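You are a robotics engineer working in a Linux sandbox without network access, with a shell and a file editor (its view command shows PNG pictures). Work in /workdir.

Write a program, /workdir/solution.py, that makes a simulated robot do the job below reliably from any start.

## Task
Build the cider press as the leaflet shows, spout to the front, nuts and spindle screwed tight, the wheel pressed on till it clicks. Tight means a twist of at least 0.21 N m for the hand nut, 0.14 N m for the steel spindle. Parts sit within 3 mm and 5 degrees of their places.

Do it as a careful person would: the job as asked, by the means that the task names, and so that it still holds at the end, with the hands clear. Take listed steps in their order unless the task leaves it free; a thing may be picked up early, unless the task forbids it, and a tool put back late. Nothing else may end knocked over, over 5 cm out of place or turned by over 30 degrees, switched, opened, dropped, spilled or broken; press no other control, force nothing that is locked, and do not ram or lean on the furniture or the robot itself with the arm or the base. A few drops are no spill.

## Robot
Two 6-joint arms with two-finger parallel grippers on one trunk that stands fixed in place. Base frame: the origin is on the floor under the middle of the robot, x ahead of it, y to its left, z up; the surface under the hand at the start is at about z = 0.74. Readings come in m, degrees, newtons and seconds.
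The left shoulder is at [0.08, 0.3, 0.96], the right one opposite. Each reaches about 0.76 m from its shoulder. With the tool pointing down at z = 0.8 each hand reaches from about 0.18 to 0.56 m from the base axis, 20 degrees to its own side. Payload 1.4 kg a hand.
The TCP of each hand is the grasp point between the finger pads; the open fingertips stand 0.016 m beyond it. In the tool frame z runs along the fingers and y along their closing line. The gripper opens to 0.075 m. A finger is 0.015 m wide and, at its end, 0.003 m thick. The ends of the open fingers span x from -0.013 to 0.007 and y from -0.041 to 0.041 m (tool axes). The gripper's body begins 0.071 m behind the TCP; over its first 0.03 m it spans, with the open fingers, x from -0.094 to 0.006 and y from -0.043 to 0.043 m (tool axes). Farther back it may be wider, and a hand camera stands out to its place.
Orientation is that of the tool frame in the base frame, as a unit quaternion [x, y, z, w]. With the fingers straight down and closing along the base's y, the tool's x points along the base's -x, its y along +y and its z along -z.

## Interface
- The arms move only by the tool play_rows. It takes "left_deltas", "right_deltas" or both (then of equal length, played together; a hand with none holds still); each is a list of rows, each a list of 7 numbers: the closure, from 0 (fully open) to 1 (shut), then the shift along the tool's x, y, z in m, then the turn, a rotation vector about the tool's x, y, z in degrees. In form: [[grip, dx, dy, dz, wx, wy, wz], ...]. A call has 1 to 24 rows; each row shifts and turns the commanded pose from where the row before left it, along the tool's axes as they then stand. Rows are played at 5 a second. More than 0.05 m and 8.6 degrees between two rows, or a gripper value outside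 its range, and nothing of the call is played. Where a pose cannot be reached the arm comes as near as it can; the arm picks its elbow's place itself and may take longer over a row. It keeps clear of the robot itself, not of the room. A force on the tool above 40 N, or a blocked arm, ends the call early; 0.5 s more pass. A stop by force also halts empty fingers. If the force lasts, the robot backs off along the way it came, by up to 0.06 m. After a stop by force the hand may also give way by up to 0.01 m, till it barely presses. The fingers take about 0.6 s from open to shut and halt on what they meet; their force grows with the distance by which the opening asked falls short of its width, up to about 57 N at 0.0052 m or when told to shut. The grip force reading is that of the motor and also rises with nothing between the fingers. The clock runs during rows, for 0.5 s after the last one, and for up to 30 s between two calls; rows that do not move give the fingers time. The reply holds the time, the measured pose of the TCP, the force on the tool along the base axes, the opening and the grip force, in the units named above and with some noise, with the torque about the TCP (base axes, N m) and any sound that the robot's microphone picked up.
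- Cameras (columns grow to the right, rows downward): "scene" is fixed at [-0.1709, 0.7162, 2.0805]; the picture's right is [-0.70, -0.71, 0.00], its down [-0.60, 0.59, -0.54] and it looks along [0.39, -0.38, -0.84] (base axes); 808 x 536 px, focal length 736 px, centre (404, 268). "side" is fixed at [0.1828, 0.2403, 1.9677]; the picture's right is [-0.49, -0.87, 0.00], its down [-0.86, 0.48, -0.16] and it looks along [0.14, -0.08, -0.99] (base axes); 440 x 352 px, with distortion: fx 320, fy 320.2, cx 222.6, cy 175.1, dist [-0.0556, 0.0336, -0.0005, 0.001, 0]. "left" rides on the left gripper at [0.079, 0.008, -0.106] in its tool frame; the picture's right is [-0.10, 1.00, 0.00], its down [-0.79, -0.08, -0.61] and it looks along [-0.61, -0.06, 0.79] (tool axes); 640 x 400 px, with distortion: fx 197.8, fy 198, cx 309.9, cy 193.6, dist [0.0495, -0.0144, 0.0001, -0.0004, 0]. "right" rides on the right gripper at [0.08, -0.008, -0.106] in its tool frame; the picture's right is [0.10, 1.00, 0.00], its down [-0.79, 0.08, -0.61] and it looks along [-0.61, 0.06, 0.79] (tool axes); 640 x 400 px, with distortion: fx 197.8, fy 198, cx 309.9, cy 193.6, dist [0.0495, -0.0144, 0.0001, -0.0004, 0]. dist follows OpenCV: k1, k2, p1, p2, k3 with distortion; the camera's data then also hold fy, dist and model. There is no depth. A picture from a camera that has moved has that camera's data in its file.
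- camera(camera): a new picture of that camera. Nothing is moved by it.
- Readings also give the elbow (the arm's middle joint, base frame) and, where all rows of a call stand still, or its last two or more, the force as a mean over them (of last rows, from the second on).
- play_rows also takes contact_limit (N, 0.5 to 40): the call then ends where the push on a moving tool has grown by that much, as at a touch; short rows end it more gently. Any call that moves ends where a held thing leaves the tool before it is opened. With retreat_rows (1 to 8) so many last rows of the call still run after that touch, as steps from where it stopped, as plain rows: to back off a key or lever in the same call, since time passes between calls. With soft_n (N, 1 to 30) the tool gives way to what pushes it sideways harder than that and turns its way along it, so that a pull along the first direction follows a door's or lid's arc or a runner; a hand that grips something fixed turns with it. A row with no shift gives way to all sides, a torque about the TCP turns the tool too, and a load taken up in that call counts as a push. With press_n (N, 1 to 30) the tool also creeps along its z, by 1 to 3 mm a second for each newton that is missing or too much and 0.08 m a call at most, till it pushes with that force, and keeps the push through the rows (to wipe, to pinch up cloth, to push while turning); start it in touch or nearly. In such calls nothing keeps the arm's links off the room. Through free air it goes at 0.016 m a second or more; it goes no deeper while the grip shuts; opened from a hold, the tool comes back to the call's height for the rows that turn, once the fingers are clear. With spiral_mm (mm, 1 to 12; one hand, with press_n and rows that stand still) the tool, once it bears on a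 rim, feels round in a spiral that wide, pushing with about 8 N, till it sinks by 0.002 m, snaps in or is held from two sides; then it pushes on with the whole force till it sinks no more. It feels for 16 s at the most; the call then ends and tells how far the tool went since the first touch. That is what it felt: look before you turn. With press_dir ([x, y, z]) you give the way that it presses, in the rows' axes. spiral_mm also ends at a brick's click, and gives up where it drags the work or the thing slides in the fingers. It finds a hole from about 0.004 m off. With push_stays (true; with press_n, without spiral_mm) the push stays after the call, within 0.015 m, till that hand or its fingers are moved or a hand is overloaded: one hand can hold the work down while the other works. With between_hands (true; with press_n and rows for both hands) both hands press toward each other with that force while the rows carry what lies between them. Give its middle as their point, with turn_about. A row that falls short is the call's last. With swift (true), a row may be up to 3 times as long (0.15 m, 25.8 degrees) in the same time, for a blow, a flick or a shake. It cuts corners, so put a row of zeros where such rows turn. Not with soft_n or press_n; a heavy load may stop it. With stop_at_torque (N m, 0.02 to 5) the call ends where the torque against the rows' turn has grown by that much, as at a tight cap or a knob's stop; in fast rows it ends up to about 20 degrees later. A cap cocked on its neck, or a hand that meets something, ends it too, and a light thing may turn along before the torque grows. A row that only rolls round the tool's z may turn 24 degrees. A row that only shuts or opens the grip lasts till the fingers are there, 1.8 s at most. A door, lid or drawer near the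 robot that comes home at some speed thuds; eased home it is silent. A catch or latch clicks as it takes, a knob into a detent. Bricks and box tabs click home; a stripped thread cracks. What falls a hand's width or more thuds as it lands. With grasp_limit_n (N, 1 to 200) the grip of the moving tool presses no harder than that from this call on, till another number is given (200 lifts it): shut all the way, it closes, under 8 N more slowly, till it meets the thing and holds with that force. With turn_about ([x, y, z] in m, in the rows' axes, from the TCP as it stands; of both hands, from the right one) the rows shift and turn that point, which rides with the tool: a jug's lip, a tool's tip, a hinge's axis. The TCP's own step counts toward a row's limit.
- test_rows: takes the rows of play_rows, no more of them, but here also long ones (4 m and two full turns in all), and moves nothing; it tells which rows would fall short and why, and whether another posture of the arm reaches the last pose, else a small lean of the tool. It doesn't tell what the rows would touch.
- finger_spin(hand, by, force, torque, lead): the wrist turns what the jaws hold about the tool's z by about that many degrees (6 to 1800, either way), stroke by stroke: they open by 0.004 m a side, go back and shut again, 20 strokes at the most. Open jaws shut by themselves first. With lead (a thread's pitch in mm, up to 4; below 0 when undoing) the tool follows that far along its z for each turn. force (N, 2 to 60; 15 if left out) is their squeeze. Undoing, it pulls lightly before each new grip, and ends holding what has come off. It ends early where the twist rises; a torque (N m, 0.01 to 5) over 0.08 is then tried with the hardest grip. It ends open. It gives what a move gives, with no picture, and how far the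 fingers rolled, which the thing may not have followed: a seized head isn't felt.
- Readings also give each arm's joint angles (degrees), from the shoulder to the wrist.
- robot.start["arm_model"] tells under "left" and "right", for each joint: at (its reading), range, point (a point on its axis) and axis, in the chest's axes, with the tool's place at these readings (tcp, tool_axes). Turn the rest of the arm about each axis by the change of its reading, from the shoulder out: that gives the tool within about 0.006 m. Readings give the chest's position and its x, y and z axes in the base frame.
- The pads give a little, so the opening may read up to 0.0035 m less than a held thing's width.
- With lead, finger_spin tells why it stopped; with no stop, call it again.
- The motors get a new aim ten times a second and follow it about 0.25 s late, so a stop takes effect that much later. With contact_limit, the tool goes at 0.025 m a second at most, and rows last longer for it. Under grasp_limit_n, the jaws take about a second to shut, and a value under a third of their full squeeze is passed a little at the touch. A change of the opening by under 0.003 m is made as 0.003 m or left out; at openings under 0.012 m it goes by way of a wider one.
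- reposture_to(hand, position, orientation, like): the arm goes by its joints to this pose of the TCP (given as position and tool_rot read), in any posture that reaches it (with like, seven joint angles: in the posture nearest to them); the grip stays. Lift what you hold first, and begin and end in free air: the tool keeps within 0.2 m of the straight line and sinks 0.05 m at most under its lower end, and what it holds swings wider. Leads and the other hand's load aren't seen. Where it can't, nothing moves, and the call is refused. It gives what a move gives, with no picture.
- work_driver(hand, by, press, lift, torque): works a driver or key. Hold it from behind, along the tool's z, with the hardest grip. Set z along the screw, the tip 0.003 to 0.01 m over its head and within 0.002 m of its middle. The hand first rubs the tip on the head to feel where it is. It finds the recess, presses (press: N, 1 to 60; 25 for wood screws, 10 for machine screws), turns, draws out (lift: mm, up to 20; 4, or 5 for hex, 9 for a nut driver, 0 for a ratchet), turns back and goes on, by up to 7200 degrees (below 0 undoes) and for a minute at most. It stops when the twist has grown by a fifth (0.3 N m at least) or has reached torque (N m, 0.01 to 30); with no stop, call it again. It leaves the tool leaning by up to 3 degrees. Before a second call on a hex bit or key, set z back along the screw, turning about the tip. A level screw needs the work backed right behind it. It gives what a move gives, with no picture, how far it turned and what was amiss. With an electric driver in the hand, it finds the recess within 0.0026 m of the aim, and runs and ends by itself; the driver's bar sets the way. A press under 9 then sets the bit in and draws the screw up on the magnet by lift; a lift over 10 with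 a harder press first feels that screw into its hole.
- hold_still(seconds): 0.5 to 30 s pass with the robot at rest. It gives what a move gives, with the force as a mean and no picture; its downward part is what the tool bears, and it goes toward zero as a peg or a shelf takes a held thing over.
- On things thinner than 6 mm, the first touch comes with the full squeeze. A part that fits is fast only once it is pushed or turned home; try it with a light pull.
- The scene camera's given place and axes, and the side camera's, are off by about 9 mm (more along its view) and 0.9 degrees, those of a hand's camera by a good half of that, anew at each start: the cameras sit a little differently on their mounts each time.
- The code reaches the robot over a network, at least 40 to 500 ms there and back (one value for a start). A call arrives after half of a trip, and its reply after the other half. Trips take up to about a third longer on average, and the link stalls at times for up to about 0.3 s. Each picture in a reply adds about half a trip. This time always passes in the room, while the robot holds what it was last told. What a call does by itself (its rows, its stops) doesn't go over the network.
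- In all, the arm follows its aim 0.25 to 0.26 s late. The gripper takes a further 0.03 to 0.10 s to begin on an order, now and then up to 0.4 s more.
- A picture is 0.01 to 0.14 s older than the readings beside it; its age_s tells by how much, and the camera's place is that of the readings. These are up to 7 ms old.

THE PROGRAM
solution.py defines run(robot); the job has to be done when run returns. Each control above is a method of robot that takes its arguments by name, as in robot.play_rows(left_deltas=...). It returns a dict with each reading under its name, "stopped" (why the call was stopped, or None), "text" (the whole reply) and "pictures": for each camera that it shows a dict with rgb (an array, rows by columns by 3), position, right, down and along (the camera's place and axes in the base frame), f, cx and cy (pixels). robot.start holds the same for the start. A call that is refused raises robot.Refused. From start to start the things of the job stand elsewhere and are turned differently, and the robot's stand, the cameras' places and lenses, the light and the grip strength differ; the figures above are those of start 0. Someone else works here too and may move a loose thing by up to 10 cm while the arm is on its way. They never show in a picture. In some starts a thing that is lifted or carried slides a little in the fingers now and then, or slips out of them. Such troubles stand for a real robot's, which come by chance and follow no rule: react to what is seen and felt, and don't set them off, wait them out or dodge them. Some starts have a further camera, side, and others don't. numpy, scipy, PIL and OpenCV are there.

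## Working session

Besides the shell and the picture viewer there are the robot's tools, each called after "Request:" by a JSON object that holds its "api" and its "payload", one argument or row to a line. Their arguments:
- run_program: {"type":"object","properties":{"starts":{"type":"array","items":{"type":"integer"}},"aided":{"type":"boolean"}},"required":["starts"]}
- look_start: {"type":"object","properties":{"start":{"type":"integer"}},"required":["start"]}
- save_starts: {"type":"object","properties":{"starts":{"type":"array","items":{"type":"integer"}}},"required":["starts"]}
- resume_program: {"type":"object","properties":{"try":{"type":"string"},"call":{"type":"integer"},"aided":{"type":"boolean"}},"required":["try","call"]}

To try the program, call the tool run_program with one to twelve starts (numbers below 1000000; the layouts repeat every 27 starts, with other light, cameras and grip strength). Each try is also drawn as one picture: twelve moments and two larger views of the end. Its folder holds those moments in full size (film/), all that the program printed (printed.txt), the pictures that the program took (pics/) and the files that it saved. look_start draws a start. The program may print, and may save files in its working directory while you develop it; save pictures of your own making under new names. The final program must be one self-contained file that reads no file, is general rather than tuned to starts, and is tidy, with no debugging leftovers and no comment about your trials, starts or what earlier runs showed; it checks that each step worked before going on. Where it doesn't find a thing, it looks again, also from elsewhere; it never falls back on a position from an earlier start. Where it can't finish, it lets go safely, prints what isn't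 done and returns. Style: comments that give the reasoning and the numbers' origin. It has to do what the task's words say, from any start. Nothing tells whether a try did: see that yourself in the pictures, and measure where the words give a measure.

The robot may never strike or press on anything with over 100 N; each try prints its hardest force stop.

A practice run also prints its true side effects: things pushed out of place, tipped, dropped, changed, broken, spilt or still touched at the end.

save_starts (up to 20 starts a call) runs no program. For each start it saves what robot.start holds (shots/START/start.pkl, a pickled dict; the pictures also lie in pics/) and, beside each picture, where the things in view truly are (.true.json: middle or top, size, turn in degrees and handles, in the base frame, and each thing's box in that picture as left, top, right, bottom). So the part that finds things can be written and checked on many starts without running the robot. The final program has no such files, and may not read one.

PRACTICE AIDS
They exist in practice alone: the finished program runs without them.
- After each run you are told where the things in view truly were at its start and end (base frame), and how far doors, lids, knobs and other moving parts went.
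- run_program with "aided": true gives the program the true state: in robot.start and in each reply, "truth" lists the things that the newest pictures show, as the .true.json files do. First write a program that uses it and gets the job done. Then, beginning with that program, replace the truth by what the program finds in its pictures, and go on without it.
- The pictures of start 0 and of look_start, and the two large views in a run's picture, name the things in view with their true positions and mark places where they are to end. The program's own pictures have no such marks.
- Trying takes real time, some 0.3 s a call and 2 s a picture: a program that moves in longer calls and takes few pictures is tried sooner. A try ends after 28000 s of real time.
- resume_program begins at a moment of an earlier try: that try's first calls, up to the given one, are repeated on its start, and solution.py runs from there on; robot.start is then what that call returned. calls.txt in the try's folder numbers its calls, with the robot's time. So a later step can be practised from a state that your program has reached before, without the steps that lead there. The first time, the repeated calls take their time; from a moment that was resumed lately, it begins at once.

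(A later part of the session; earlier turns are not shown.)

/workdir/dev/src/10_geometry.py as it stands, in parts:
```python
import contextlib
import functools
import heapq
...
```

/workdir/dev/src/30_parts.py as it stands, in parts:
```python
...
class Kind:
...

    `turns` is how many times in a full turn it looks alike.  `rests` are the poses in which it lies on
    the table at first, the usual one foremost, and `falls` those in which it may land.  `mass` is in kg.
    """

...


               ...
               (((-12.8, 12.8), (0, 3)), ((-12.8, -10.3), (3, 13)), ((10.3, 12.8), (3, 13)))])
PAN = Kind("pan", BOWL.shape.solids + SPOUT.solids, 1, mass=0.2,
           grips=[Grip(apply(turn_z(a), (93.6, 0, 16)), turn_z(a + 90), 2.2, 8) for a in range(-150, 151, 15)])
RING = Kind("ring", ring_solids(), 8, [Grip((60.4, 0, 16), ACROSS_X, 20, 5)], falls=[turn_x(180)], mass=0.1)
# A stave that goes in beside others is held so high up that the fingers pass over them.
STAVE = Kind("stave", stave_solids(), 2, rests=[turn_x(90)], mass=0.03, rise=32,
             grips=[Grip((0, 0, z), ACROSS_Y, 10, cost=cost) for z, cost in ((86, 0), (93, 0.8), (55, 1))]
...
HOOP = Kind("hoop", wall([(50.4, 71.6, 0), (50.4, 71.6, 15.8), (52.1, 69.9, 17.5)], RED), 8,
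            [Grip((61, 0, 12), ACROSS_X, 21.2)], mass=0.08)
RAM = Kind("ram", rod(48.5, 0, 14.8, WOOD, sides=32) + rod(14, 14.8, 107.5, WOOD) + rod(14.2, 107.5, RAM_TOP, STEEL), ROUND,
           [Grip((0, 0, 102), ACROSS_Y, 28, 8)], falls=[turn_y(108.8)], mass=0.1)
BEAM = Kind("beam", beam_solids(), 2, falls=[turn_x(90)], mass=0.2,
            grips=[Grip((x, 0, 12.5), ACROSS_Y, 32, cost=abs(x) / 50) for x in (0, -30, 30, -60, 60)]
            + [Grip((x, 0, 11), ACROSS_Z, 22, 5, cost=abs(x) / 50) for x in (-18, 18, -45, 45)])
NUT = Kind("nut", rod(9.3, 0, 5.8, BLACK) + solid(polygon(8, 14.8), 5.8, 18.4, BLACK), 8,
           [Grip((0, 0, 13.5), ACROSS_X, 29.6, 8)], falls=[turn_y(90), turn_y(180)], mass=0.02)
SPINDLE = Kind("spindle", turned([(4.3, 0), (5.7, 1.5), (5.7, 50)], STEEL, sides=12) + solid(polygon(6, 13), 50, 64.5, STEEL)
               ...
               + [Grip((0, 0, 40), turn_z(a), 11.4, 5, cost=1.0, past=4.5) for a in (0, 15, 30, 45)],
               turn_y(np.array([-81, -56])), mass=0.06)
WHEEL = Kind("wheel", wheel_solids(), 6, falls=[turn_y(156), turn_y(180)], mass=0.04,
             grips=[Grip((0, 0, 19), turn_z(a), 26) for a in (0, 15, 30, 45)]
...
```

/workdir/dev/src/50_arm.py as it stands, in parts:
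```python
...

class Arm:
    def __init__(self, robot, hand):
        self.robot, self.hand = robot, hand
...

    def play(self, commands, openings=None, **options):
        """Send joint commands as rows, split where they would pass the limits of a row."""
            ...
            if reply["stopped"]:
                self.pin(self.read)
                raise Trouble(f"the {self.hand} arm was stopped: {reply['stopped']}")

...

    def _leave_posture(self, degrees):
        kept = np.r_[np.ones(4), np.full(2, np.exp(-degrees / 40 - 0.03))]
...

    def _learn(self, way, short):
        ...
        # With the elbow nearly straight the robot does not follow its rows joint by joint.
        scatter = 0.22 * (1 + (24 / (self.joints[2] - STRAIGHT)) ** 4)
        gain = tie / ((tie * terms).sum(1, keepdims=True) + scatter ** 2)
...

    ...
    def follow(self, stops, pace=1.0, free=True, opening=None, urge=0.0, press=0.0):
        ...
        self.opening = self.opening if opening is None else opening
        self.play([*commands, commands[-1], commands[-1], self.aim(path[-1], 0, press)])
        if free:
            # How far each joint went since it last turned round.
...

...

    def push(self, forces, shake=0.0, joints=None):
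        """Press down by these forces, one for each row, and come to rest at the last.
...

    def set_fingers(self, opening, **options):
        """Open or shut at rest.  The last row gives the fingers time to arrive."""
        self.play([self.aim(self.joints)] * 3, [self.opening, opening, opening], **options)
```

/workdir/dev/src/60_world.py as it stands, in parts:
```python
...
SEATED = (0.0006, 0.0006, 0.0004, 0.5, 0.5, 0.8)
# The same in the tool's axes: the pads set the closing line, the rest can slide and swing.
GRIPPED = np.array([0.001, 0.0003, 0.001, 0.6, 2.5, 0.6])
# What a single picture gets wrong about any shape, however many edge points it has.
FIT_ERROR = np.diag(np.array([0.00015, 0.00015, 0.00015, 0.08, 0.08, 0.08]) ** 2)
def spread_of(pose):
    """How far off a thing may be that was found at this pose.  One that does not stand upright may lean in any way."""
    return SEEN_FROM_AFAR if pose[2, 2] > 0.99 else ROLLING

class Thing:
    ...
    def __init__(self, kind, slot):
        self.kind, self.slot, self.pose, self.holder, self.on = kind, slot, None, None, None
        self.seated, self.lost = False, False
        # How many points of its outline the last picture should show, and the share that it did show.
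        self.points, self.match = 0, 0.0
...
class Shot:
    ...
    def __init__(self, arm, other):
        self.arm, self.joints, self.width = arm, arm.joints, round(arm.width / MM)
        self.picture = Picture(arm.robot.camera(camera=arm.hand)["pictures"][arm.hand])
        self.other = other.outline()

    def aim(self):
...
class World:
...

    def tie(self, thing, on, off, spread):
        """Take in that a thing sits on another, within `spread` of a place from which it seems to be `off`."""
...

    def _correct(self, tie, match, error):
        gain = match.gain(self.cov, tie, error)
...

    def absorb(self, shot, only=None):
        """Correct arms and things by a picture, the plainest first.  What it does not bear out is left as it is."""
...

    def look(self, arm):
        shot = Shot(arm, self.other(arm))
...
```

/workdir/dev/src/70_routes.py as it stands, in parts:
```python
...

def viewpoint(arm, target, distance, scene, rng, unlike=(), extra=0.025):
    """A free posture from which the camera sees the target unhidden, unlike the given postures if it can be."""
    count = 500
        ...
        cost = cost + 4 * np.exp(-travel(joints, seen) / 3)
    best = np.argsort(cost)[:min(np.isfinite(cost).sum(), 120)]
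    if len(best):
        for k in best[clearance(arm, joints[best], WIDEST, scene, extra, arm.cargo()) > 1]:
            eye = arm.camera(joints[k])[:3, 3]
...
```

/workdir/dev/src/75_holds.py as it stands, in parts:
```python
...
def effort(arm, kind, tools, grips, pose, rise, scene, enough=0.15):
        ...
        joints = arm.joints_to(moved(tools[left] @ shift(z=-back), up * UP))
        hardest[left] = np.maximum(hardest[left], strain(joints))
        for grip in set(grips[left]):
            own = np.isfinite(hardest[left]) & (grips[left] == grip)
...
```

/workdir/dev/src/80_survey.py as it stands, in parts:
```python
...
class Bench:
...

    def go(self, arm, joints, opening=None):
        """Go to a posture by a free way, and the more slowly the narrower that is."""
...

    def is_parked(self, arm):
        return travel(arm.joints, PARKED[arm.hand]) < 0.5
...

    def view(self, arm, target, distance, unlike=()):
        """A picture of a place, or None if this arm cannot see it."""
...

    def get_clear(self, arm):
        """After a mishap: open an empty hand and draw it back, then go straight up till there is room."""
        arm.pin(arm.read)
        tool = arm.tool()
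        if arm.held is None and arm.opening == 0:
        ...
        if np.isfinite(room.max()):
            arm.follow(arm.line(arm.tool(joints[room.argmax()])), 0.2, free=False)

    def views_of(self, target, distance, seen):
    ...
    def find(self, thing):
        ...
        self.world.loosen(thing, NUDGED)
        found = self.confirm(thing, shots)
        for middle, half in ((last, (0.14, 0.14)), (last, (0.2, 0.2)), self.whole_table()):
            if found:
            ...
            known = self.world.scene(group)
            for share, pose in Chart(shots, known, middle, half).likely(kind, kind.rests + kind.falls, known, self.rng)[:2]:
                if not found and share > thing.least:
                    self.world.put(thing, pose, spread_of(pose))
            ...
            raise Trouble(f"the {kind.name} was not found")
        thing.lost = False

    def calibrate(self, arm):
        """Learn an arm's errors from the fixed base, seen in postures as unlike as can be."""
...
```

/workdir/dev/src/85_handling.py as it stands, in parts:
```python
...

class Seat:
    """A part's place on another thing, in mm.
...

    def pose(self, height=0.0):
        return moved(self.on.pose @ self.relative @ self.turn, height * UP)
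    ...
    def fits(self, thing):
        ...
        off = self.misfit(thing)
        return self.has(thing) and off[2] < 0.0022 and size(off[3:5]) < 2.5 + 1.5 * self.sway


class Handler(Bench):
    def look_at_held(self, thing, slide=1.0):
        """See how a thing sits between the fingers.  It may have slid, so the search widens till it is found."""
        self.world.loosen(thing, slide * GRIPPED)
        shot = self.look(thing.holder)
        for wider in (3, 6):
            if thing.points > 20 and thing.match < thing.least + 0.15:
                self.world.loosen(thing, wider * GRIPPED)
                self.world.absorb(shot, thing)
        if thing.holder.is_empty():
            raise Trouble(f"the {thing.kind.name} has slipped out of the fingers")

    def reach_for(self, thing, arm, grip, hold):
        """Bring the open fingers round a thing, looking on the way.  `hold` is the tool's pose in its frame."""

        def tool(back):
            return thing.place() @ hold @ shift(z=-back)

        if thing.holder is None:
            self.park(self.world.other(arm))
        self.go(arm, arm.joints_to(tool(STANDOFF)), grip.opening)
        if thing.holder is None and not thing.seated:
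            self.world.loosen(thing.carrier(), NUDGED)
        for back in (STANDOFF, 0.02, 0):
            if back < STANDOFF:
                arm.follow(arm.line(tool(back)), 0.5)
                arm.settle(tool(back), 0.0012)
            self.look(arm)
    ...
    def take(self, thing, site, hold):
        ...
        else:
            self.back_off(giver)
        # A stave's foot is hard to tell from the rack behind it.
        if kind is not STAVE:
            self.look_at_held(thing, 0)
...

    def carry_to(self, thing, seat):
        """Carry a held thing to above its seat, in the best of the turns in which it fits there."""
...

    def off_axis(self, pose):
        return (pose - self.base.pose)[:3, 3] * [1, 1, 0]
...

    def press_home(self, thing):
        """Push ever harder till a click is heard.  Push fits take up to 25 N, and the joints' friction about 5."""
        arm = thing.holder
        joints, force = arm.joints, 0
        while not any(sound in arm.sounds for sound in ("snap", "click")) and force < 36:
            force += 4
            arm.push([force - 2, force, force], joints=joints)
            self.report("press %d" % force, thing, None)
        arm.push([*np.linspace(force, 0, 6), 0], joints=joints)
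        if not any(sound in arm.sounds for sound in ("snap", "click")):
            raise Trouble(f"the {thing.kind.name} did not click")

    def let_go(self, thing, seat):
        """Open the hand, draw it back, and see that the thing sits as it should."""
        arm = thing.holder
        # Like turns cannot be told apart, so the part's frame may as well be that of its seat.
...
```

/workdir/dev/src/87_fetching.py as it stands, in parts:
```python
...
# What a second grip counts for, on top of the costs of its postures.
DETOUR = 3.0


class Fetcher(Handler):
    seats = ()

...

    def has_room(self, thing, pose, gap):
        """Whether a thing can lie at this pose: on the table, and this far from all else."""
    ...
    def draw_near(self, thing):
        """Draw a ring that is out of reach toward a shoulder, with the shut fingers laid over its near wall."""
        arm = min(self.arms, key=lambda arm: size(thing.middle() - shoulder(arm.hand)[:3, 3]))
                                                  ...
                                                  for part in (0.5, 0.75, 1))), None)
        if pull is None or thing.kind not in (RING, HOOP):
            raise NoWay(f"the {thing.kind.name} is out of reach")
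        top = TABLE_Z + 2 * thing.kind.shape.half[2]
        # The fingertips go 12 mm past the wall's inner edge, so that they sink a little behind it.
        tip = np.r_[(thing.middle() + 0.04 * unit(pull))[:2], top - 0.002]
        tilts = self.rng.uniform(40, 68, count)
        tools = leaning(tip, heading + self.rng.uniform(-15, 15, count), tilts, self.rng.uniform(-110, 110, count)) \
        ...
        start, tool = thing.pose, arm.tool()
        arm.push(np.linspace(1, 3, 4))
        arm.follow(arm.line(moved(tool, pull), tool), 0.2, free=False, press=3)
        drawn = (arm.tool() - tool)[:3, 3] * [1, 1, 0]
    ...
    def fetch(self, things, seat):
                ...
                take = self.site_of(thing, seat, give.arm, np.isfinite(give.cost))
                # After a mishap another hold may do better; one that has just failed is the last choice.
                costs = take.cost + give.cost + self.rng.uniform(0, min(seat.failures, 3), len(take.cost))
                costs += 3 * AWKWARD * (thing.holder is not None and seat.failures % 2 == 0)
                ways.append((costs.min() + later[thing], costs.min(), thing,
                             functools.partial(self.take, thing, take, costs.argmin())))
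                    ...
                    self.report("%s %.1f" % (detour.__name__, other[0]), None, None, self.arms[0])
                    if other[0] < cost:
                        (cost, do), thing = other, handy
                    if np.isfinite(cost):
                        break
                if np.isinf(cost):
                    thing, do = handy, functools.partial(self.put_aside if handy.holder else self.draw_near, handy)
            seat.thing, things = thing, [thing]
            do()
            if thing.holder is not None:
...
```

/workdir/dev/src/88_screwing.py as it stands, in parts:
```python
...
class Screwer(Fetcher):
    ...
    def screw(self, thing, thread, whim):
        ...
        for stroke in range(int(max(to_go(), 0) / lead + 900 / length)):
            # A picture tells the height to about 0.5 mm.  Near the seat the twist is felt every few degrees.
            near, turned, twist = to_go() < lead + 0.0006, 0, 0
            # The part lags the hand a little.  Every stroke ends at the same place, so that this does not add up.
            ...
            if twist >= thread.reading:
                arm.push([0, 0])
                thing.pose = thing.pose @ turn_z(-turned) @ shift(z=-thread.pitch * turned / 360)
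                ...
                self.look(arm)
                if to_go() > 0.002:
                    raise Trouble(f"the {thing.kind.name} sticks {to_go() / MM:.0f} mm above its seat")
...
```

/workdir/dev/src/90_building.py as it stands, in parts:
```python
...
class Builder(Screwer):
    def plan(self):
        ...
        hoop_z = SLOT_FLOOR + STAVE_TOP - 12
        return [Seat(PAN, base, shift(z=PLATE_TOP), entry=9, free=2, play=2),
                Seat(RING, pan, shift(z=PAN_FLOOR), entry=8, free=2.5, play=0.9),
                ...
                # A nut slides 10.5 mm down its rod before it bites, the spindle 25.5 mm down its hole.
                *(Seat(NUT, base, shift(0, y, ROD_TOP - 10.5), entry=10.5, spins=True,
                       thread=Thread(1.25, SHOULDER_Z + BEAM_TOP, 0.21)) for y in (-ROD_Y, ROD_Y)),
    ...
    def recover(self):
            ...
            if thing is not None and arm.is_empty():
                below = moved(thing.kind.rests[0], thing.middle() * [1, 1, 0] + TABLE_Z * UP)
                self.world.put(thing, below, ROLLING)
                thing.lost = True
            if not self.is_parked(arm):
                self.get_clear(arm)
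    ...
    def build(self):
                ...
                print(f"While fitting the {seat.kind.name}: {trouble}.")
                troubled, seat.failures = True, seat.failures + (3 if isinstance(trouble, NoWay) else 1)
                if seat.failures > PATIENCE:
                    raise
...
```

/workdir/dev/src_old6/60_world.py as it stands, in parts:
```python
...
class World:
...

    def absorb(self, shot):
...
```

View /workdir/tmp/a.png

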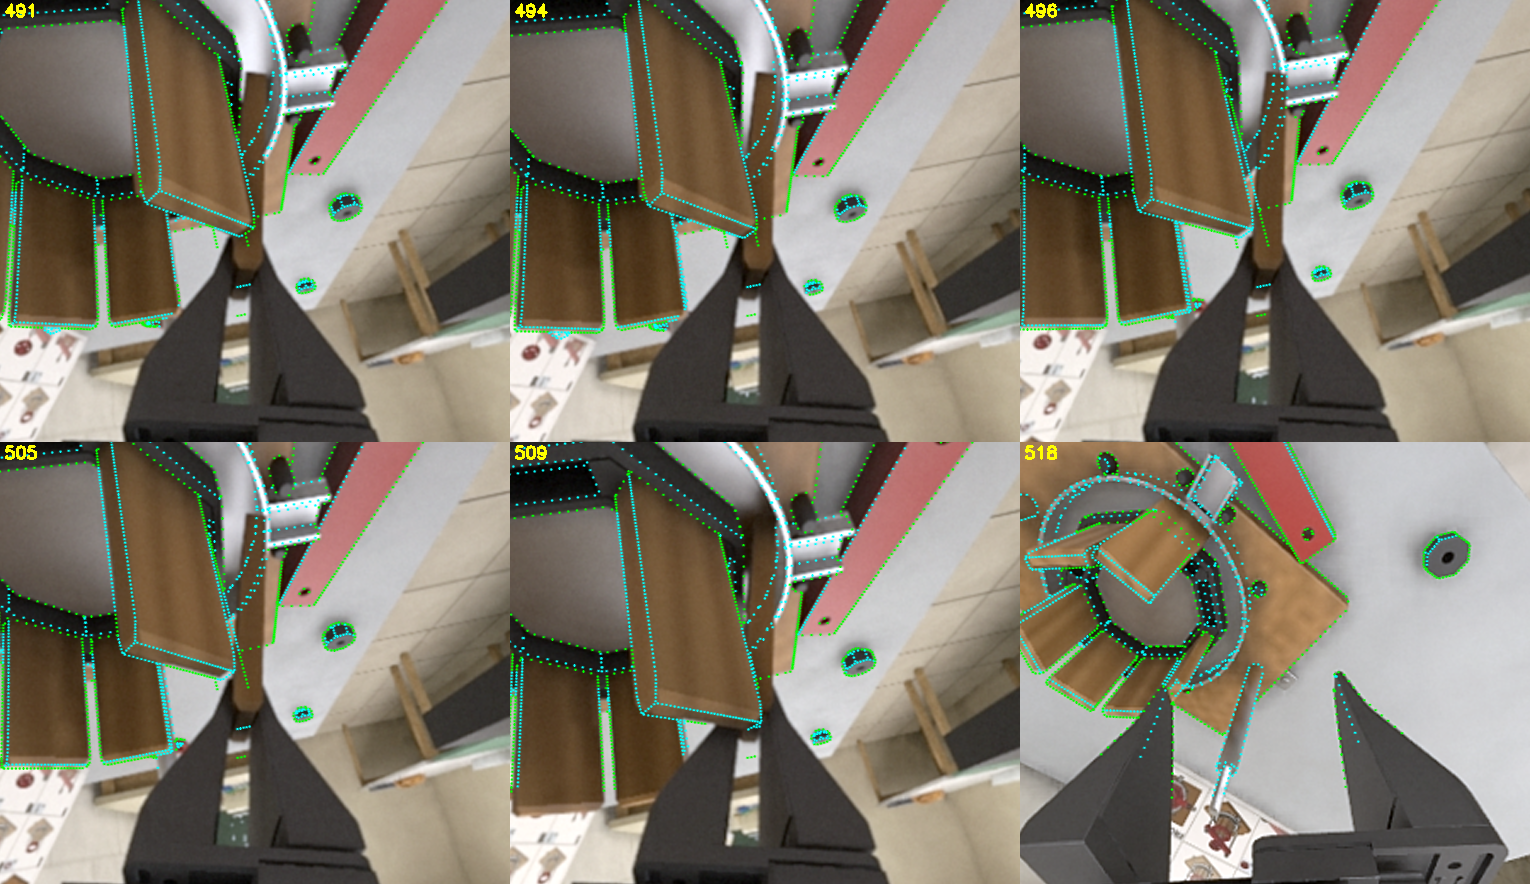

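```bash
cd /workdir/dev; cat > t41.py <<'E'
from devrun import *
VERBOSE[0]=0
run=sys.argv[1]
for n in map(int,sys.argv[2:]):
    w,s=load(run,n);w.absorb(s);a=s.arm;th=a.held
    print(n,'tilt %.0f'%lean_of(a.tool()@turn_x(180)),a.joints.round(0),'tool',(a.tool()[:3,3]*1e3).round(0))
    Ls=a.links();fp=finger_points(round(a.width/MM));pts=np.vstack([balls_at(Ls),apply(Ls[-1],fp[:,:3])]);r=np.r_[BALLS[:,4]*MM,fp[:,3]]
    for t in w.things:
        if t is th: continue
        g=gaps_to(pts,[(t.kind.shape,t.place())],.2)-r;g2=gaps_to(apply(th.place(),th.kind.shape.cloud),[(t.kind.shape,t.place())],.2).min() if th else 1
        if min(g.min(),g2)<.02:
            print('  ',t.kind.name,'hand %.1f'%(g.min()*1e3),(apply(inverse(Ls[-1]),pts[g.argmin()])*1e3).round(0),'part %.1f'%(g2*1e3))
            if t.kind is BASE:
                for y in (-1,1):
                    P=apply(inverse(Ls[-1])@t.pose,[(0,y*.122,z) for z in np.arange(.04,.21,.02)]);print((P*1e3).round(0).tolist() if size(P).min()<.1 else '')
E
python t41.py 037_start164 167; grep -A12 "^-- fit 0 pan call 432" ../runs/037_start164/log.txt | cut -c1-120 | head -5;  grep "^++\|^RESULT" ../runs/037_start164/log.txt | head -2
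```

```text
167 tilt 48 [-32.  43.  99. -15.   0.  -1.] tool [521.   9. 797.]
   base hand 21.2 [ 7.  4. 12.] part 0.4
[[-30.0, 0.0, 58.0], [-45.0, -0.0, 44.0], [-59.0, -1.0, 31.0], [-74.0, -1.0, 17.0], [-89.0, -1.0, 4.0], [-104.0, -2.0, -10.0], [-118.0, -2.0, -23.0], [-133.0, -3.0, -37.0], [-148.0, -3.0, -50.0]]

-- fit 0 pan call 432 t 639.0
    direct pan 21.8 432  F [ 0.4 -1.6 -3.5] w2.8   
    by_stopover 3.8 432  F [ 0.4 -1.6 -3.5] w2.8   
    take pan left grip 2 tilt 41 at [0.55 0.09 0.91] ([595, 103, 781], -178.0)
  #436 l cam 0.8mm 0.22° (0.2s) bas97/91 pan*77/347
RESULT done 0 failures [(0, 'pan', 11)] time 4687 wait 4416 robot 3705 calls 2476
```

```bash
cd /workdir/dev; cp -r src src_old10; cat > e1.py <<'E'
from ed import *
sub('10_geometry.py','import contextlib\n','import collections\nimport contextlib\n')
f='30_parts.py'
sub(f,'SPOUT.solids, 1, mass=0.2,','SPOUT.solids, 1, mass=0.24,')
sub(f,'falls=[turn_x(180)], mass=0.1)','falls=[turn_x(180)], mass=0.12)')
sub(f,'mass=0.03, rise=32','mass=0.025, rise=32')
sub(f,'ACROSS_X, 21.2)], mass=0.08)','ACROSS_X, 21.2)], mass=0.12)')
sub(f,'falls=[turn_y(108.8)], mass=0.1)','falls=[turn_y(108.8)], mass=0.12)')
sub(f,'falls=[turn_x(90)], mass=0.2,','falls=[turn_x(90)], mass=0.39,')
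sub(f,'for x in (0, -30, 30, -60, 60)]','for x in (0, -30, 30)]')
sub(f,'turn_y(180)], mass=0.02)','turn_y(180)], mass=0.025)')
sub(f,'mass=0.06)','mass=0.11)')
sub(f,'mass=0.04,','mass=0.13,')
sub(f,'`mass` is in kg.','`mass` is in kg, weighed in the hand.')

f='50_arm.py'
sub(f,'''class Arm:
''','''class BadHold(Trouble):
    """A part is held in a way in which it does not get to its place."""


def droop(hand, joints, mass, middle):
    """How far a command has to stand off the tool to bear a mass with its middle at this point."""
    links = frames(hand, joints)
    wound = frames(hand, joints + joint_torques(links, middle, 9.81 * mass * UP) / STIFFNESS)
    return size((wound[-1] - links[-1])[..., :3, 3])


class Arm:
''')
sub(f,'''    def play(self, commands,''','''    def halt(self):
        """Stay where the arm has got to, and go on bearing what it holds."""
        self.pin(frames(self.hand, self.rest(self.joints))[-1])

    def play(self, commands,''')
sub(f,'''                self.pin(self.read)
                raise''','''                self.halt()
                raise''')
sub(f,'''    def _leave_posture(''','''    def rest(self, joints, press=0.0):
        """Command to end a call with at these angles.

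        The robot takes itself for blocked where that stands 0.06 m off the tool, so a heavy part is left partly to friction.
        """
        links = frames(self.hand, joints)
        off = size((frames(self.hand, self.aim(joints, 0, press))[-1] - links[-1])[:3, 3])
        return self.aim(joints, -np.sign(self.load(links)) * np.clip((off - 0.042) / 0.02, 0, 0.7), press)

    def _leave_posture(''')
sub(f,'(24 / (self.joints[2] - STRAIGHT)) ** 4)','(24 / max(self.joints[2] - STRAIGHT, 1)) ** 4)')
sub(f,'''        self.play([*commands, commands[-1], commands[-1], self.aim(path[-1], 0, press)])
''','''        # The last command stands for two more rows, in which the arm catches up.
        rows = np.minimum(np.arange(len(path) + 2), len(path) - 1)
        for call in np.array_split(rows, 1 + len(rows) // 22):
            self.play([*commands[call], self.rest(path[call[-1]], press)])
''')
between(f,'    def push(self','    def set_fingers','''    def push(self, forces, joints=None):
        """Press down by these forces, one for each row, and come to rest without any."""
        joints = self.joints if joints is None else joints
        self.play([*self.aim(np.tile(joints, (len(forces), 1)), 0, forces), self.rest(joints)])

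''')
sub(f,'self.play([self.aim(self.joints)] * 3,','self.play([self.rest(self.joints)] * 3,')

f='60_world.py'
between(f,"# The same in the tool's axes","# What a single picture",'''# The same in the tool's axes, once gripped and from one look to the next.  The pads keep a part square to
# the closing line, but it can slide and swing between them.
GRIPPED = np.array([0.001, 0.0003, 0.001, 0.6, 2.5, 0.6])
SLIDE = np.array([0.001, 0.0001, 0.001, 0.15, 2.5, 0.15])
# The same in its own axes for a stave that leans in a slot, and for the pan, whose turn only its spout tells.
LEANING = np.array([0.0003, 0.0003, 0, 3, 1, 0.5])
SPUN = np.array([0, 0, 0, 0, 0, 4])
''')
sub(f,'''One that does not stand upright may lean in any way."""
    return SEEN_FROM_AFAR if pose[2, 2] > 0.99 else ROLLING''','''One that does not lie flat may lean in any way."""
    return SEEN_FROM_AFAR if abs(pose[2, 2]) > 0.99 else ROLLING''')
sub(f,'''        self.seated, self.lost = False, False
''','''        self.seated, self.lost, self.fallen = False, False, False
''')
sub(f,'''        self.arm, self.joints, self.width = arm, arm.joints, round(arm.width / MM)
        self.picture = Picture(arm.robot.camera(camera=arm.hand)["pictures"][arm.hand])
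        self.other = other.outline()
''','''        reply = arm.robot.camera(camera=arm.hand)
        arm.note(reply)
        other.note(reply)
        self.arm, self.joints, self.width = arm, arm.joints, round(arm.width / MM)
        self.picture, self.other = Picture(reply["pictures"][arm.hand]), other.outline()
''')
sub(f,'''    def tie(self, thing''','''    def loosen_about_foot(self, thing, spread):
        """The same by a step in the thing's own axes."""
        self.cov[thing.slot, thing.slot] += spread ** 2

    def tie(self, thing''')
sub(f,'''    def _correct(self''','''    def _match_again(self, shot, index, tie, match):
        """Search wider where a poor match may have a plain cause, and keep what is found only if it is clearly better.

        The base cannot move, so the arm has; a held part may have slid in the fingers; a stave may lean in its slot.
        """
        thing, before, loose = self.things[index], self.cov, self.slots[shot.arm][WANDER.start:]
        for wider in (3, 8) if thing.holder is not None else (3,) * (thing.kind in (BASE, STAVE)):
            self.cov = before.copy()
            if thing.holder is not None:
                self.loosen(thing, wider * SLIDE)
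            elif thing.kind is STAVE:
                self.loosen_about_foot(thing, LEANING)
            again = self._match(shot, index, tie, wider if thing.kind is BASE else 1)
            if again.points > 20 and again.share > max(match.share + 0.15, thing.least + 0.25):
                self.cov[loose, loose] += 4 * ERROR_SPREAD[WANDER.start:] ** 2 * (thing.kind is BASE)
                return again
        self.cov = before
        return match

    def _fit_error(self, shot, thing):
        """What a picture gets wrong about a thing.

        Only its size tells the distance of a thing that rides with the camera.  Blur makes that a few tenths of a
        millimetre wrong, and alike in every picture, so it counts as ten times that.
        """
        sight = np.r_[thing.kind.shape.middle - apply(inverse(thing.place()), shot.picture.pose[:3, 3]), 0, 0, 0]
        return FIT_ERROR + np.outer(sight, sight) * (0.003 / thing.kind.shape.radius) ** 2 * (thing.holder is shot.arm)

    def _correct(self''')
between(f,'    def absorb(self','    def look(self','''    def absorb(self, shot):
        """Correct arms and things by a picture, the plainest first.  What it does not bear out is left as it is."""
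        arm, other = shot.arm, self.other(shot.arm)
        self._wander(arm, shot.joints)
        self._wander(other, other.joints)
        shot.picture.balance(self.scene() + shot.aim())
        ties = self._ties(shot)
        fingers = self._match(shot, len(self.things), ties[-1])
        if fingers.share > 0.6:
            self._correct(ties[-1], fingers, 9 * FIT_ERROR)
        sizes = [thing.kind.shape.radius / size(thing.middle() - shot.picture.pose[:3, 3]) for thing in self.things]
        for index in sorted(range(len(sizes)), key=lambda k: -sizes[k] * self.things[k].least ** 6):
            thing = self.things[index]
            if sizes[index] < 0.05:
                thing.points = 0
                continue
            match = self._match(shot, index, ties[index])
            if match.points > (30 if thing.holder is None else 20) and match.share < 0.8:
                match = self._match_again(shot, index, ties[index], match)
            thing.points, thing.match = match.points, match.share
            if thing.confirmed():
                self._correct(ties[index], match, self._fit_error(shot, thing))
                thing.misses = 0
            elif match.points > 50 and match.share < 0.3:
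                thing.misses += 1
        shot.aim()

''')

f='70_routes.py'
sub(f,'''unlike=(), extra=0.025):
    """A free posture from which the camera sees the target unhidden, unlike the given postures if it can be."""''','''unlike=(), across=None):
    """A free posture from which the camera sees the target unhidden.

    If it can be, it is unlike the given postures, and looks square to the line of sight from the point `across`.
    """''')
sub(f,'''    best = np.argsort(cost)[:min(np.isfinite(cost).sum(), 120)]''','''    if across is not None:
        cost = cost + 8 * (unit((tools @ arm.mount)[:, :3, 3] - target) @ unit(across - target)) ** 2
    best = np.argsort(cost)[:min(np.isfinite(cost).sum(), 120)]''')
sub(f,'WIDEST, scene, extra, arm.cargo())','WIDEST, scene, 0.025, arm.cargo())')

f='75_holds.py'
sub(f,'''        hardest[left] = np.maximum(hardest[left], strain(joints))
''','''        # A command that stands 0.06 m off the tool to bear the part ends a call.
        burden = droop(arm.hand, joints, kind.mass * shut, apply(pose, kind.shape.middle)) / 0.055
        hardest[left] = np.maximum(hardest[left], strain(joints) + burden ** 6)
''')

f='80_survey.py'
between(f,'    def go(self','    def is_parked','''    def can_go(self, arm, joints, opening=None):
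        """Go to a posture by a free way if there is one.  The wrist trails by up to 0.02 m at full pace."""
        arm.pin()
        opening = arm.opening if opening is None else opening
        width = max(opening, arm.width) if arm.held is None else arm.width
        for spare, pace in ((0.03, 1.0), (0.015, 0.6), (0.008, 0.45), (0.004, 0.3)):
            stops = route(arm, joints, self.obstacles(arm), width, spare, self.rng)
            if stops is not None:
                arm.follow(stops, pace if arm.held is None else min(pace, 0.7), opening=opening)
                return True
        return False

    def go(self, arm, joints, opening=None):
        if not self.can_go(arm, joints, opening):
            raise Trouble(f"no free way was found for the {arm.hand} arm")

''')
between(f,'    def view(self','    def get_clear','''    def view(self, arm, target, distance, unlike=(), across=None):
        """A picture of a place, or None if this arm cannot see it."""
        for farther in (1, 1.2, 1.45):
            joints = viewpoint(arm, np.asarray(target), distance * farther, self.obstacles(arm), self.rng, unlike, across)
            if joints is not None and self.can_go(arm, joints, WIDEST if arm.held is None else None):
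                return Shot(arm, self.world.other(arm))
        return None

''')
sub(f,'        arm.pin(arm.read)\n        tool','        arm.halt()\n        tool')
sub(f,'''        found = self.confirm(thing, shots)
        for middle''','''        found = not thing.fallen and self.confirm(thing, shots)
        for middle''')
sub(f,'''            for share, pose in Chart(shots, known, middle, half).likely(kind, kind.rests + kind.falls, known, self.rng)[:2]:
''','''            chart = Chart(shots, known, middle, half)
            # From above some things look alike either way up, and one that has not fallen hardly lies another way.
            guesses = chart.likely(kind, kind.rests, known, self.rng)[:2]
            for fall in kind.falls:
                share, pose = chart.likely(kind, [fall], known, self.rng)[0]
                guesses.append((share - (0.02 if thing.fallen else 0.15), pose))
            for share, pose in sorted(guesses, key=lambda guess: -guess[0])[:2]:
''')
sub(f,'        thing.lost = False\n\n    def calibrate','        thing.lost = thing.fallen = False\n\n    def calibrate')

f='85_handling.py'
between(f,'class Seat:','    def pose(self','''# A stretch of the way into a seat: the part's poses in the seat's frame, the height that a point of the part
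# has to get under, and another point by which the part is guided already.
Stage = collections.namedtuple("Stage", "poses gate point pivot", defaults=(np.zeros(3), None))


class Seat:
    """A part's place on another thing, in mm.

    The two first meet when the part is `entry` over that place, and the last edge that can stop it is `lip` over it.
    From `free` over it the part is guided well enough to slide home by its weight.  There it can shift by `play`
    and lean by `sway` degrees.  A part that `spins` fits in any turn.
    """

    def __init__(self, kind, on, pose, entry, lip=16, free=0, play=0.4, sway=0.3, spins=False, thread=None):
        self.kind, self.on, self.relative = kind, on, scaled(pose, MM)
        self.entry, self.free, self.play, self.sway = entry * MM, free * MM, play * MM, sway
        self.gate = (free + min(entry, lip)) / 2 * MM
        self.spins, self.thread = spins, thread
        self.turns = turn_z(np.arange(ROUND) * 360 / ROUND) if spins else kind.alike
        self.rise = self.entry - self.free + ABOVE
        # The part that is meant for it, and the turn in which that goes in.
        self.thing, self.turn = None, np.eye(4)
        self.done, self.failures, self.regrip = False, 0, False

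''')
sub(f,'''        return off[2] < (self.free + min(self.entry, 0.016)) / 2 and size(off[:2]) < 0.004 + self.play \\
            and size(off[3:5]) < 12
''','''        return off[2] < self.gate and size(off[:2]) < 0.004 + self.play and size(off[3:5]) < 12
''')
sub(f,'''2.5 + 1.5 * self.sway

''','''2.5 + 1.5 * self.sway

    def stages(self, side):
        """The way in.  A long part leans, so that its end on this side goes first."""

        def at(height, lean=0.0, aside=0.0):
            return shift(side * aside, 0, height) @ turn_y(side * lean)

        mouth, home = self.entry, Stage([at(self.free)], self.gate)
        if self.kind is STAVE:
            # The ends of a slot have no lead-in, so a stave goes in by one corner and then slides to that end.
            return [Stage([at(mouth - 0.001, 2.5, -0.002), at(mouth - 0.004, 2, 0.0007), at(self.free)], self.gate)]
        if self.kind is BEAM:
            # The wrist cannot aim both holes at once.  Each degree of lean sets them 2.1 mm off the middle's height.
            hole = np.array([side * ROD_Y * MM, 0, 0])
            return [Stage([at(mouth + 0.0043, 2.5), at(mouth - 0.0027, 2.5)], mouth - 0.0035, hole),
                    Stage([at(mouth - 0.0123, 2)], mouth - 0.0035, -hole, hole), home]
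        if mouth - self.free < 0.01:
            return [Stage([at(mouth - 0.001), at(self.free)], self.gate)]
        # A part that is sent far beyond an edge on which it has caught only slides off or tips.
        return [Stage([at(mouth - 0.001), at(mouth - 0.008)], mouth - 0.0035), home]

    def offset(self, thing, point):
        """Where a point of a thing is, from its place in the seat."""
        return apply(inverse(self.pose()) @ thing.place(), point) - point

''')
between(f,'    def look_at_held','    def reach_for','''    def look_at_held(self, thing, slide=1.0):
        """See how a thing sits between the fingers, in which it may have slid."""
        self.world.loosen(thing, slide * SLIDE)
        self.look(thing.holder)
        if thing.holder.is_empty():
            raise Trouble(f"the {thing.kind.name} has slipped out of the fingers")

    def cross_check(self, thing):
        """Let the other camera see a held thing from the side.  Its own hardly tells how far off it is."""
        other, shots = self.world.other(thing.holder), []
        self.world.loosen(thing, 1.5 * SLIDE)
        if thing.kind is PAN:
            self.world.loosen_about_foot(thing, SPUN)
        for _ in range(2):
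            shots.append(self.view(other, thing.middle(), 0.19 + 0.6 * thing.kind.shape.radius,
                                   [shot.joints for shot in shots], thing.holder.camera()[:3, 3]))
            if shots[-1] is None:
                break
            self.world.absorb(shots[-1])
            self.report("cross", thing, self.next_seat(), other)
            if thing.points > 15 and thing.match > thing.least + 0.15:
                break
        self.park(other)
        self.look_at_held(thing, 0)

''')
sub(f,'''        else:
            self.back_off(giver)
''','''        else:
            # The taker has to bear the weight before the giver opens.
            arm.push([0])
            self.back_off(giver)
''')
between(f,'    def carry_to','    def off_axis','''    def turn_costs(self, thing, seat):
        """What it costs to seat a thing as it is held, for each turn in which it fits."""
        arm, tools = thing.holder, seat.pose(seat.free) @ seat.turns @ inverse(thing.pose)
        costs = effort(arm, thing.kind, tools, np.repeat(arm.grip, len(tools)), seat.pose(seat.free), seat.rise,
                       self.obstacles(arm), -0.2)
        if not np.isfinite(costs.min()):
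            raise BadHold(f"the {thing.kind.name} cannot be brought to its place as it is held")
        return costs

    def carry_to(self, thing, seat):
        """Carry a held thing to above its seat, in the best of the turns in which it fits there."""
        arm = thing.holder
        self.park(self.world.other(arm))
        seat.turn = seat.turn @ seat.turns[self.turn_costs(thing, seat).argmin()]
        self.go(arm, arm.joints_to(seat.pose(seat.free + seat.rise) @ inverse(thing.pose)))

    def hover(self, thing, seat, stage):
        """Bring a held thing to where the shoulder alone will lower it to a stage's first pose.  Returns whether it got there."""
        arm = thing.holder
        for attempt in range(6):
            point = apply(thing.pose, stage.point)
            tool = arm.raised(seat.pose() @ stage.poses[0] @ inverse(thing.pose), point, 0.0055)
            if not arm.settle(tool, AIM, point, 0.0022, lenience=1 + 0.12 * attempt):
                break
            if attempt and size(apply(tool, point) - apply(arm.tool(), point)) > 0.006:
                return False
            self.look_at_held(thing, 0)
        return True

    def enter(self, thing, seat, stages):
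        """Lower a hovering thing through the stages, coaxing it where it catches.  Returns whether it went in."""
        arm, first = thing.holder, stages[0]
        start = arm.tool()
        for stage in stages:
            for pose in stage.poses:
                stop = seat.pose() @ pose @ inverse(thing.pose)
                if pose is first.poses[0]:
                    point = apply(thing.pose, first.point)
                    stop = arm.raised(start, point, (apply(stop, point) - apply(start, point))[2])
                # A joint that is turned back at once overshoots, so the way goes on from where the thing has got to.
                if arm.tool()[2, 3] > stop[2, 3] - 0.002:
                    arm.follow(arm.line(stop, start), 0.08 + 2 * size((stop - start)[:3, 3]), free=False)
                start = stop
                self.report("down", thing, seat)
            if not self.has_passed(thing, seat, stage):
                if size(seat.offset(thing, stage.point)[:2]) > 0.008 + seat.play:
                    return False
                self.coax(thing, seat, stage)
                if not self.has_passed(thing, seat, stage):
                    return False
                start = arm.tool()
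        return seat.has(thing)

    def look_at_seat(self, thing, seat):
        """See how a held thing stands in its seat.  Touching the pan may have shifted that."""
        if seat.on.kind in (PAN, RING):
            self.world.loosen(self.world.all_of(PAN)[0], CREEP)
        self.look_at_held(thing, 0.5)
        self.report("look", thing, seat)

    def has_passed(self, thing, seat, stage):
        self.look_at_seat(thing, seat)
        off = seat.offset(thing, stage.point)
        return off[2] < stage.gate and size(off[:2]) < 0.004 + seat.play

    def coax(self, thing, seat, stage):
        """Rub a thing that has caught over its seat with a light push, most widely along the camera's line of sight."""
        arm, turns = thing.holder, np.linspace(0, 1, 21)[1:, None]
        spiral = turn_z(900 * turns[:, 0])[:, :3, 0] * np.minimum(np.minimum(2.5 * turns, 1), 8 * (1 - turns))
        pose = seat.pose() @ stage.poses[-1]
        pose = moved(pose, (apply(thing.place(), stage.point) - apply(pose, stage.point)) * UP)
        if stage.pivot is None:
            sight = (pose - arm.camera())[:3, 3]
            poses = moved(pose, apply(turn_z(np.degrees(np.arctan2(sight[1], sight[0]))), spiral * (0.0035, 0.002, 0)))
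        else:
            poses = pose @ shift(*stage.pivot) @ turn_z(1.3 * spiral[:, 0]) @ shift(*-stage.pivot)
        arm.follow(arm.joints_to(moved(poses, -0.003 * turns * UP) @ inverse(thing.pose)), 0.05, free=False, press=1.5)
        arm.push([0.7])

    def insert(self, thing, seat):
        """Get a held thing into its seat.  Where that fails, lift it, look at it from two sides and aim anew."""
        arm = thing.holder
        for attempt in range(5):
            self.look_at_held(thing)
            if attempt or thing.kind in (NUT, SPINDLE, WHEEL) or not thing.confirmed():
                self.cross_check(thing)
            self.turn_costs(thing, seat)
            # The far end goes first, where the wrist's give takes it anyway, unless that overstretches the arm.
            far = np.copysign(1, (thing.place() - arm.links()[3])[:3, 3] @ seat.pose()[:3, 0])
            stages = seat.stages(min((far, -far), key=lambda side: 0.6 * (side != far) + strain(
                arm.joints_to(seat.pose(0.006) @ seat.stages(side)[0].poses[0] @ inverse(thing.pose)))))
            there = self.hover(thing, seat, stages[0])
            self.report("hover", thing, seat)
            if there and self.enter(thing, seat, stages):
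                return
            rise = seat.entry + 0.008 - seat.offset(thing, stages[0].point)[2]
            arm.follow(arm.line(moved(arm.tool(), max(rise, 0.004 if there else 0.015) * UP)), 0.15, free=False)
            arm.pin()
        raise BadHold(f"the {thing.kind.name} did not go into its seat")

''')
sub(f,'''2, free=False)
            self.is_in(thing, seat)''','''2, free=False)
            self.look_at_seat(thing, seat)''')
between(f,'    def press_home','    def let_go','''    def press_home(self, thing):
        """Push ever harder till a click is heard.  Push fits take up to 25 N, and the joints' friction about 5.

        A push ends within its call, since the robot takes itself for blocked where a call ends with one.
        """
        arm = thing.holder
        joints = arm.joints
        for force in (15, 21, 26, 31, 36):
            arm.push([*np.linspace(0, force, 11)[1:], force, force, *np.linspace(force, 0, 10)], joints)
            self.report("press %d" % force, thing, None)
            if any(sound in arm.sounds for sound in ("snap", "click")):
                return
        raise BadHold(f"the {thing.kind.name} did not click")

''')
sub(f,'''class Handler(Bench):
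''','''class Handler(Bench):
    seats = ()

    def next_seat(self):
        return next((seat for seat in self.seats if not seat.done), None)

''')

f='87_fetching.py'
between(f,'    seats = ()','    def has_room','')
sub(f,'''DETOUR = 3.0
''','''DETOUR = 3.0
# Where a fingertip sinks in behind the wall of a ring, or behind the wheel's rim between two spokes, in mm.
HOOKS = {RING: apply(turn_z(np.arange(0, 360, 5)), [(40, 0, 18)]), HOOP: apply(turn_z(np.arange(0, 360, 5)), [(40, 0, 15.5)]),
         WHEEL: apply(turn_z(np.arange(30, 360, 60)), [(26, 0, 6)])}
''')
sub(f,'Draw a ring that is out of reach toward','Draw a ring or wheel that is out of reach toward')
sub(f,'thing.kind not in (RING, HOOP):','thing.kind not in HOOKS or lean_of(thing.pose) > 5:')
between(f,'        top = TABLE_Z + 2 *','        tilts = self.rng','''        tip = max(apply(thing.pose, HOOKS[thing.kind][:, 0] * MM), key=lambda tip: tip @ pull)
''')
sub(f,'        arm.push(np.linspace(1, 3, 4))\n        arm.follow(arm.line(moved(tool, pull), tool)','        arm.follow([arm.joints], free=False, press=3)\n        arm.follow(arm.line(moved(tool, pull), tool)')
sub(f,'''                # After a mishap another hold may do better; one that has just failed is the last choice.
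                costs = take.cost + give.cost + self.rng.uniform(0, min(seat.failures, 3), len(take.cost))
                costs += 3 * AWKWARD * (thing.holder is not None and seat.failures % 2 == 0)
''','''                # After a mishap another hold may do better, and one that has just failed is given up.
                costs = take.cost + give.cost + self.rng.uniform(0, min(seat.failures, 3), len(take.cost))
                costs += np.inf if thing.holder is not None and seat.regrip else 0
''')
sub(f,'''                    if other[0] < cost:
                        (cost, do), thing = other, handy
                    if np.isfinite(cost):
                        break
''','''                    if other[0] < cost:
                        (cost, do), thing = other, handy
                    if cost < 2 * AWKWARD:
                        break
''')
sub(f,'''            seat.thing, things = thing, [thing]
''','''            seat.thing, seat.regrip, things = thing, False, [thing]
''')

f='88_screwing.py'
sub(f,'''            # A picture tells the height to about 0.5 mm.  Near the seat the twist is felt every few degrees.
            near, turned, twist = to_go() < lead + 0.0006, 0, 0''','''            # A picture tells the height to about 1.5 mm.  Near the seat the twist is felt every few degrees.
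            near, turned, twist = to_go() < lead + 0.0017 + 0.001 * whim, 0, 0''')
sub(f,'arm.push([0, 0])','arm.push([0])')
sub(f,'if to_go() > 0.002:','if to_go() > 0.003:')

f='90_building.py'
sub(f,'''        return [Seat(PAN, base, shift(z=PLATE_TOP), entry=9, free=2, play=2),''','''        # The pan's spout goes between two pins 16 mm high, then its bowl between four studs 9 mm high.
        return [Seat(PAN, base, shift(z=PLATE_TOP), entry=16, lip=9, free=2, play=2),''')
sub(f,'ROD_TOP - 10.5), entry=10.5, spins=True,','ROD_TOP - 10.5), entry=11.2, spins=True,')
sub(f,'''                below = moved(thing.kind.rests[0], thing.middle() * [1, 1, 0] + TABLE_Z * UP)
                self.world.put(thing, below, ROLLING)
                thing.lost = True
''','''                self.world.put(thing, moved(thing.kind.rests[0], thing.middle() * [1, 1, 0] + TABLE_Z * UP), ROLLING)
                thing.lost = thing.fallen = True
''')
sub(f,'''                troubled, seat.failures = True, seat.failures + (3 if isinstance(trouble, NoWay) else 1)
''','''                troubled, seat.regrip = True, isinstance(trouble, BadHold)
                seat.failures += 3 if isinstance(trouble, NoWay) else 1
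''')
E
python e1.py && python build.py && python -c "import sol" && sed -n 1,40p t15.py | cut -c1-220; grep -n "push(\|is_in\|GRIPPED" src/*.py | cut -c1-140
```

```text
from ideal import *
import sol
class Sim(Builder):
    """moves are taken for granted"""
    def look(s,arm): pass
    def look_at_held(s,*a): pass
    def park(s,arm): arm.joints=PARKED[arm.hand]*1.
    def insert(s,th,seat): a=th.holder;a.joints=a.joints_to(seat.pose(seat.free)@inverse(th.pose));LOG.append('tilt%.0f'%lean_of(a.tool()@turn_x(180)))
    def centre(s,*a): pass
    def press_home(s,th):
        a=th.holder;c=a.aim(a.joints,0,36);LOG.append('wound%s'%c.round().astype(int))
    def screw(s,th,thread,whim):
        arm,hold,length=s.best_stroke(th,(inverse(s.base.pose)@th.pose)[2,3]-thread.home,0);LOG.append('screw%s%d/%.0f'%(arm.hand[0],length,lean_of(hold@turn_x(180))));s.reach_for(th,arm,th.kind.grips[0],hold)
        th.pose=moved(th.pose,(TABLE_Z+thread.home-th.pose[2,3])*UP);s.back_off(arm)
    def shut_on(s,th,arm,force=200): arm.opening=0;arm.width=arm.grip.width
    def report(s,tag,*a):
        if tag!='left': LOG.append(tag.replace('direct ','d').replace(' ',':'))
def follow(a,stops,pace=1,free=True,opening=None,**k):
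    a.joints=np.array(stops[-1])
    if opening is not None and a.held is None: a.opening=a.width=opening
    if pace<.5 and opening is not None and pace not in(.7,): LOG.append('slow')
def fingers(a,o,**k): a.opening=o;a.width=o
Arm.follow=follow;Arm.settle=lambda *a,**k:False;Arm.set_fingers=fingers;Arm.push=Arm.pin=lambda *a,**k:None;Thing.confirmed=lambda s:True;World.tie=lambda *a:None
_take=Handler.take
def take(s,thing,site,hold): _take(s,thing,site,hold);LOG.append('%s%d'%(site.arm.hand[0].upper(),hold//240))
Handler.take=take
LOG=[]
KEY=dict(pan='p',ring='r',stave='s',hoop='h',ram='a',beam='b',nut='n',spindle='x',wheel='w')
def run_layout(n,do,prep=None):
    b=ideal(n,Sim);w=b.world;b.table=b.table_outline();b.seats=b.plan();print('\n',n,b.base.pose[:2,3],end='')
    if prep: prep(b)
    for k in range(17):
        seat=b.seats[k]
        LOG.clear();t=time.time()
        if KEY[seat.kind.name] in do:
            try: b.fit(seat)
            except Trouble as e: LOG.append('!!'+str(e))
            print('  ',' '.join(LOG),'%.0fs'%(time.time()-t),end=';',flush=True)
        if not seat.done:
            th=seat.thing or [x for x in w.all_of(seat.kind) if not x.seated][0];seat.thing=th;seat.turn=np.eye(4);w.put(th,seat.pose(),SEATED);th.seated=True
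src/50_arm.py:274:    def push(self, forces, joints=None):
src/60_world.py:15:GRIPPED = np.array([0.001, 0.0003, 0.001, 0.6, 2.5, 0.6])
src/70_routes.py:96:            heapq.heappush(queue, (further + 2 * travel(nodes[k], goal), further, k, node))
src/85_handling.py:151:        self.world.put(thing, faces @ inverse(turn @ grip.pose), GRIPPED, holder=arm)
src/85_handling.py:157:            arm.push([0])
src/85_handling.py:244:        arm.push([0.7])
src/85_handling.py:290:            arm.push([*np.linspace(0, force, 11)[1:], force, force, *np.linspace(force, 0, 10)], joints)
src/88_screwing.py:64:                arm.push([0])
```

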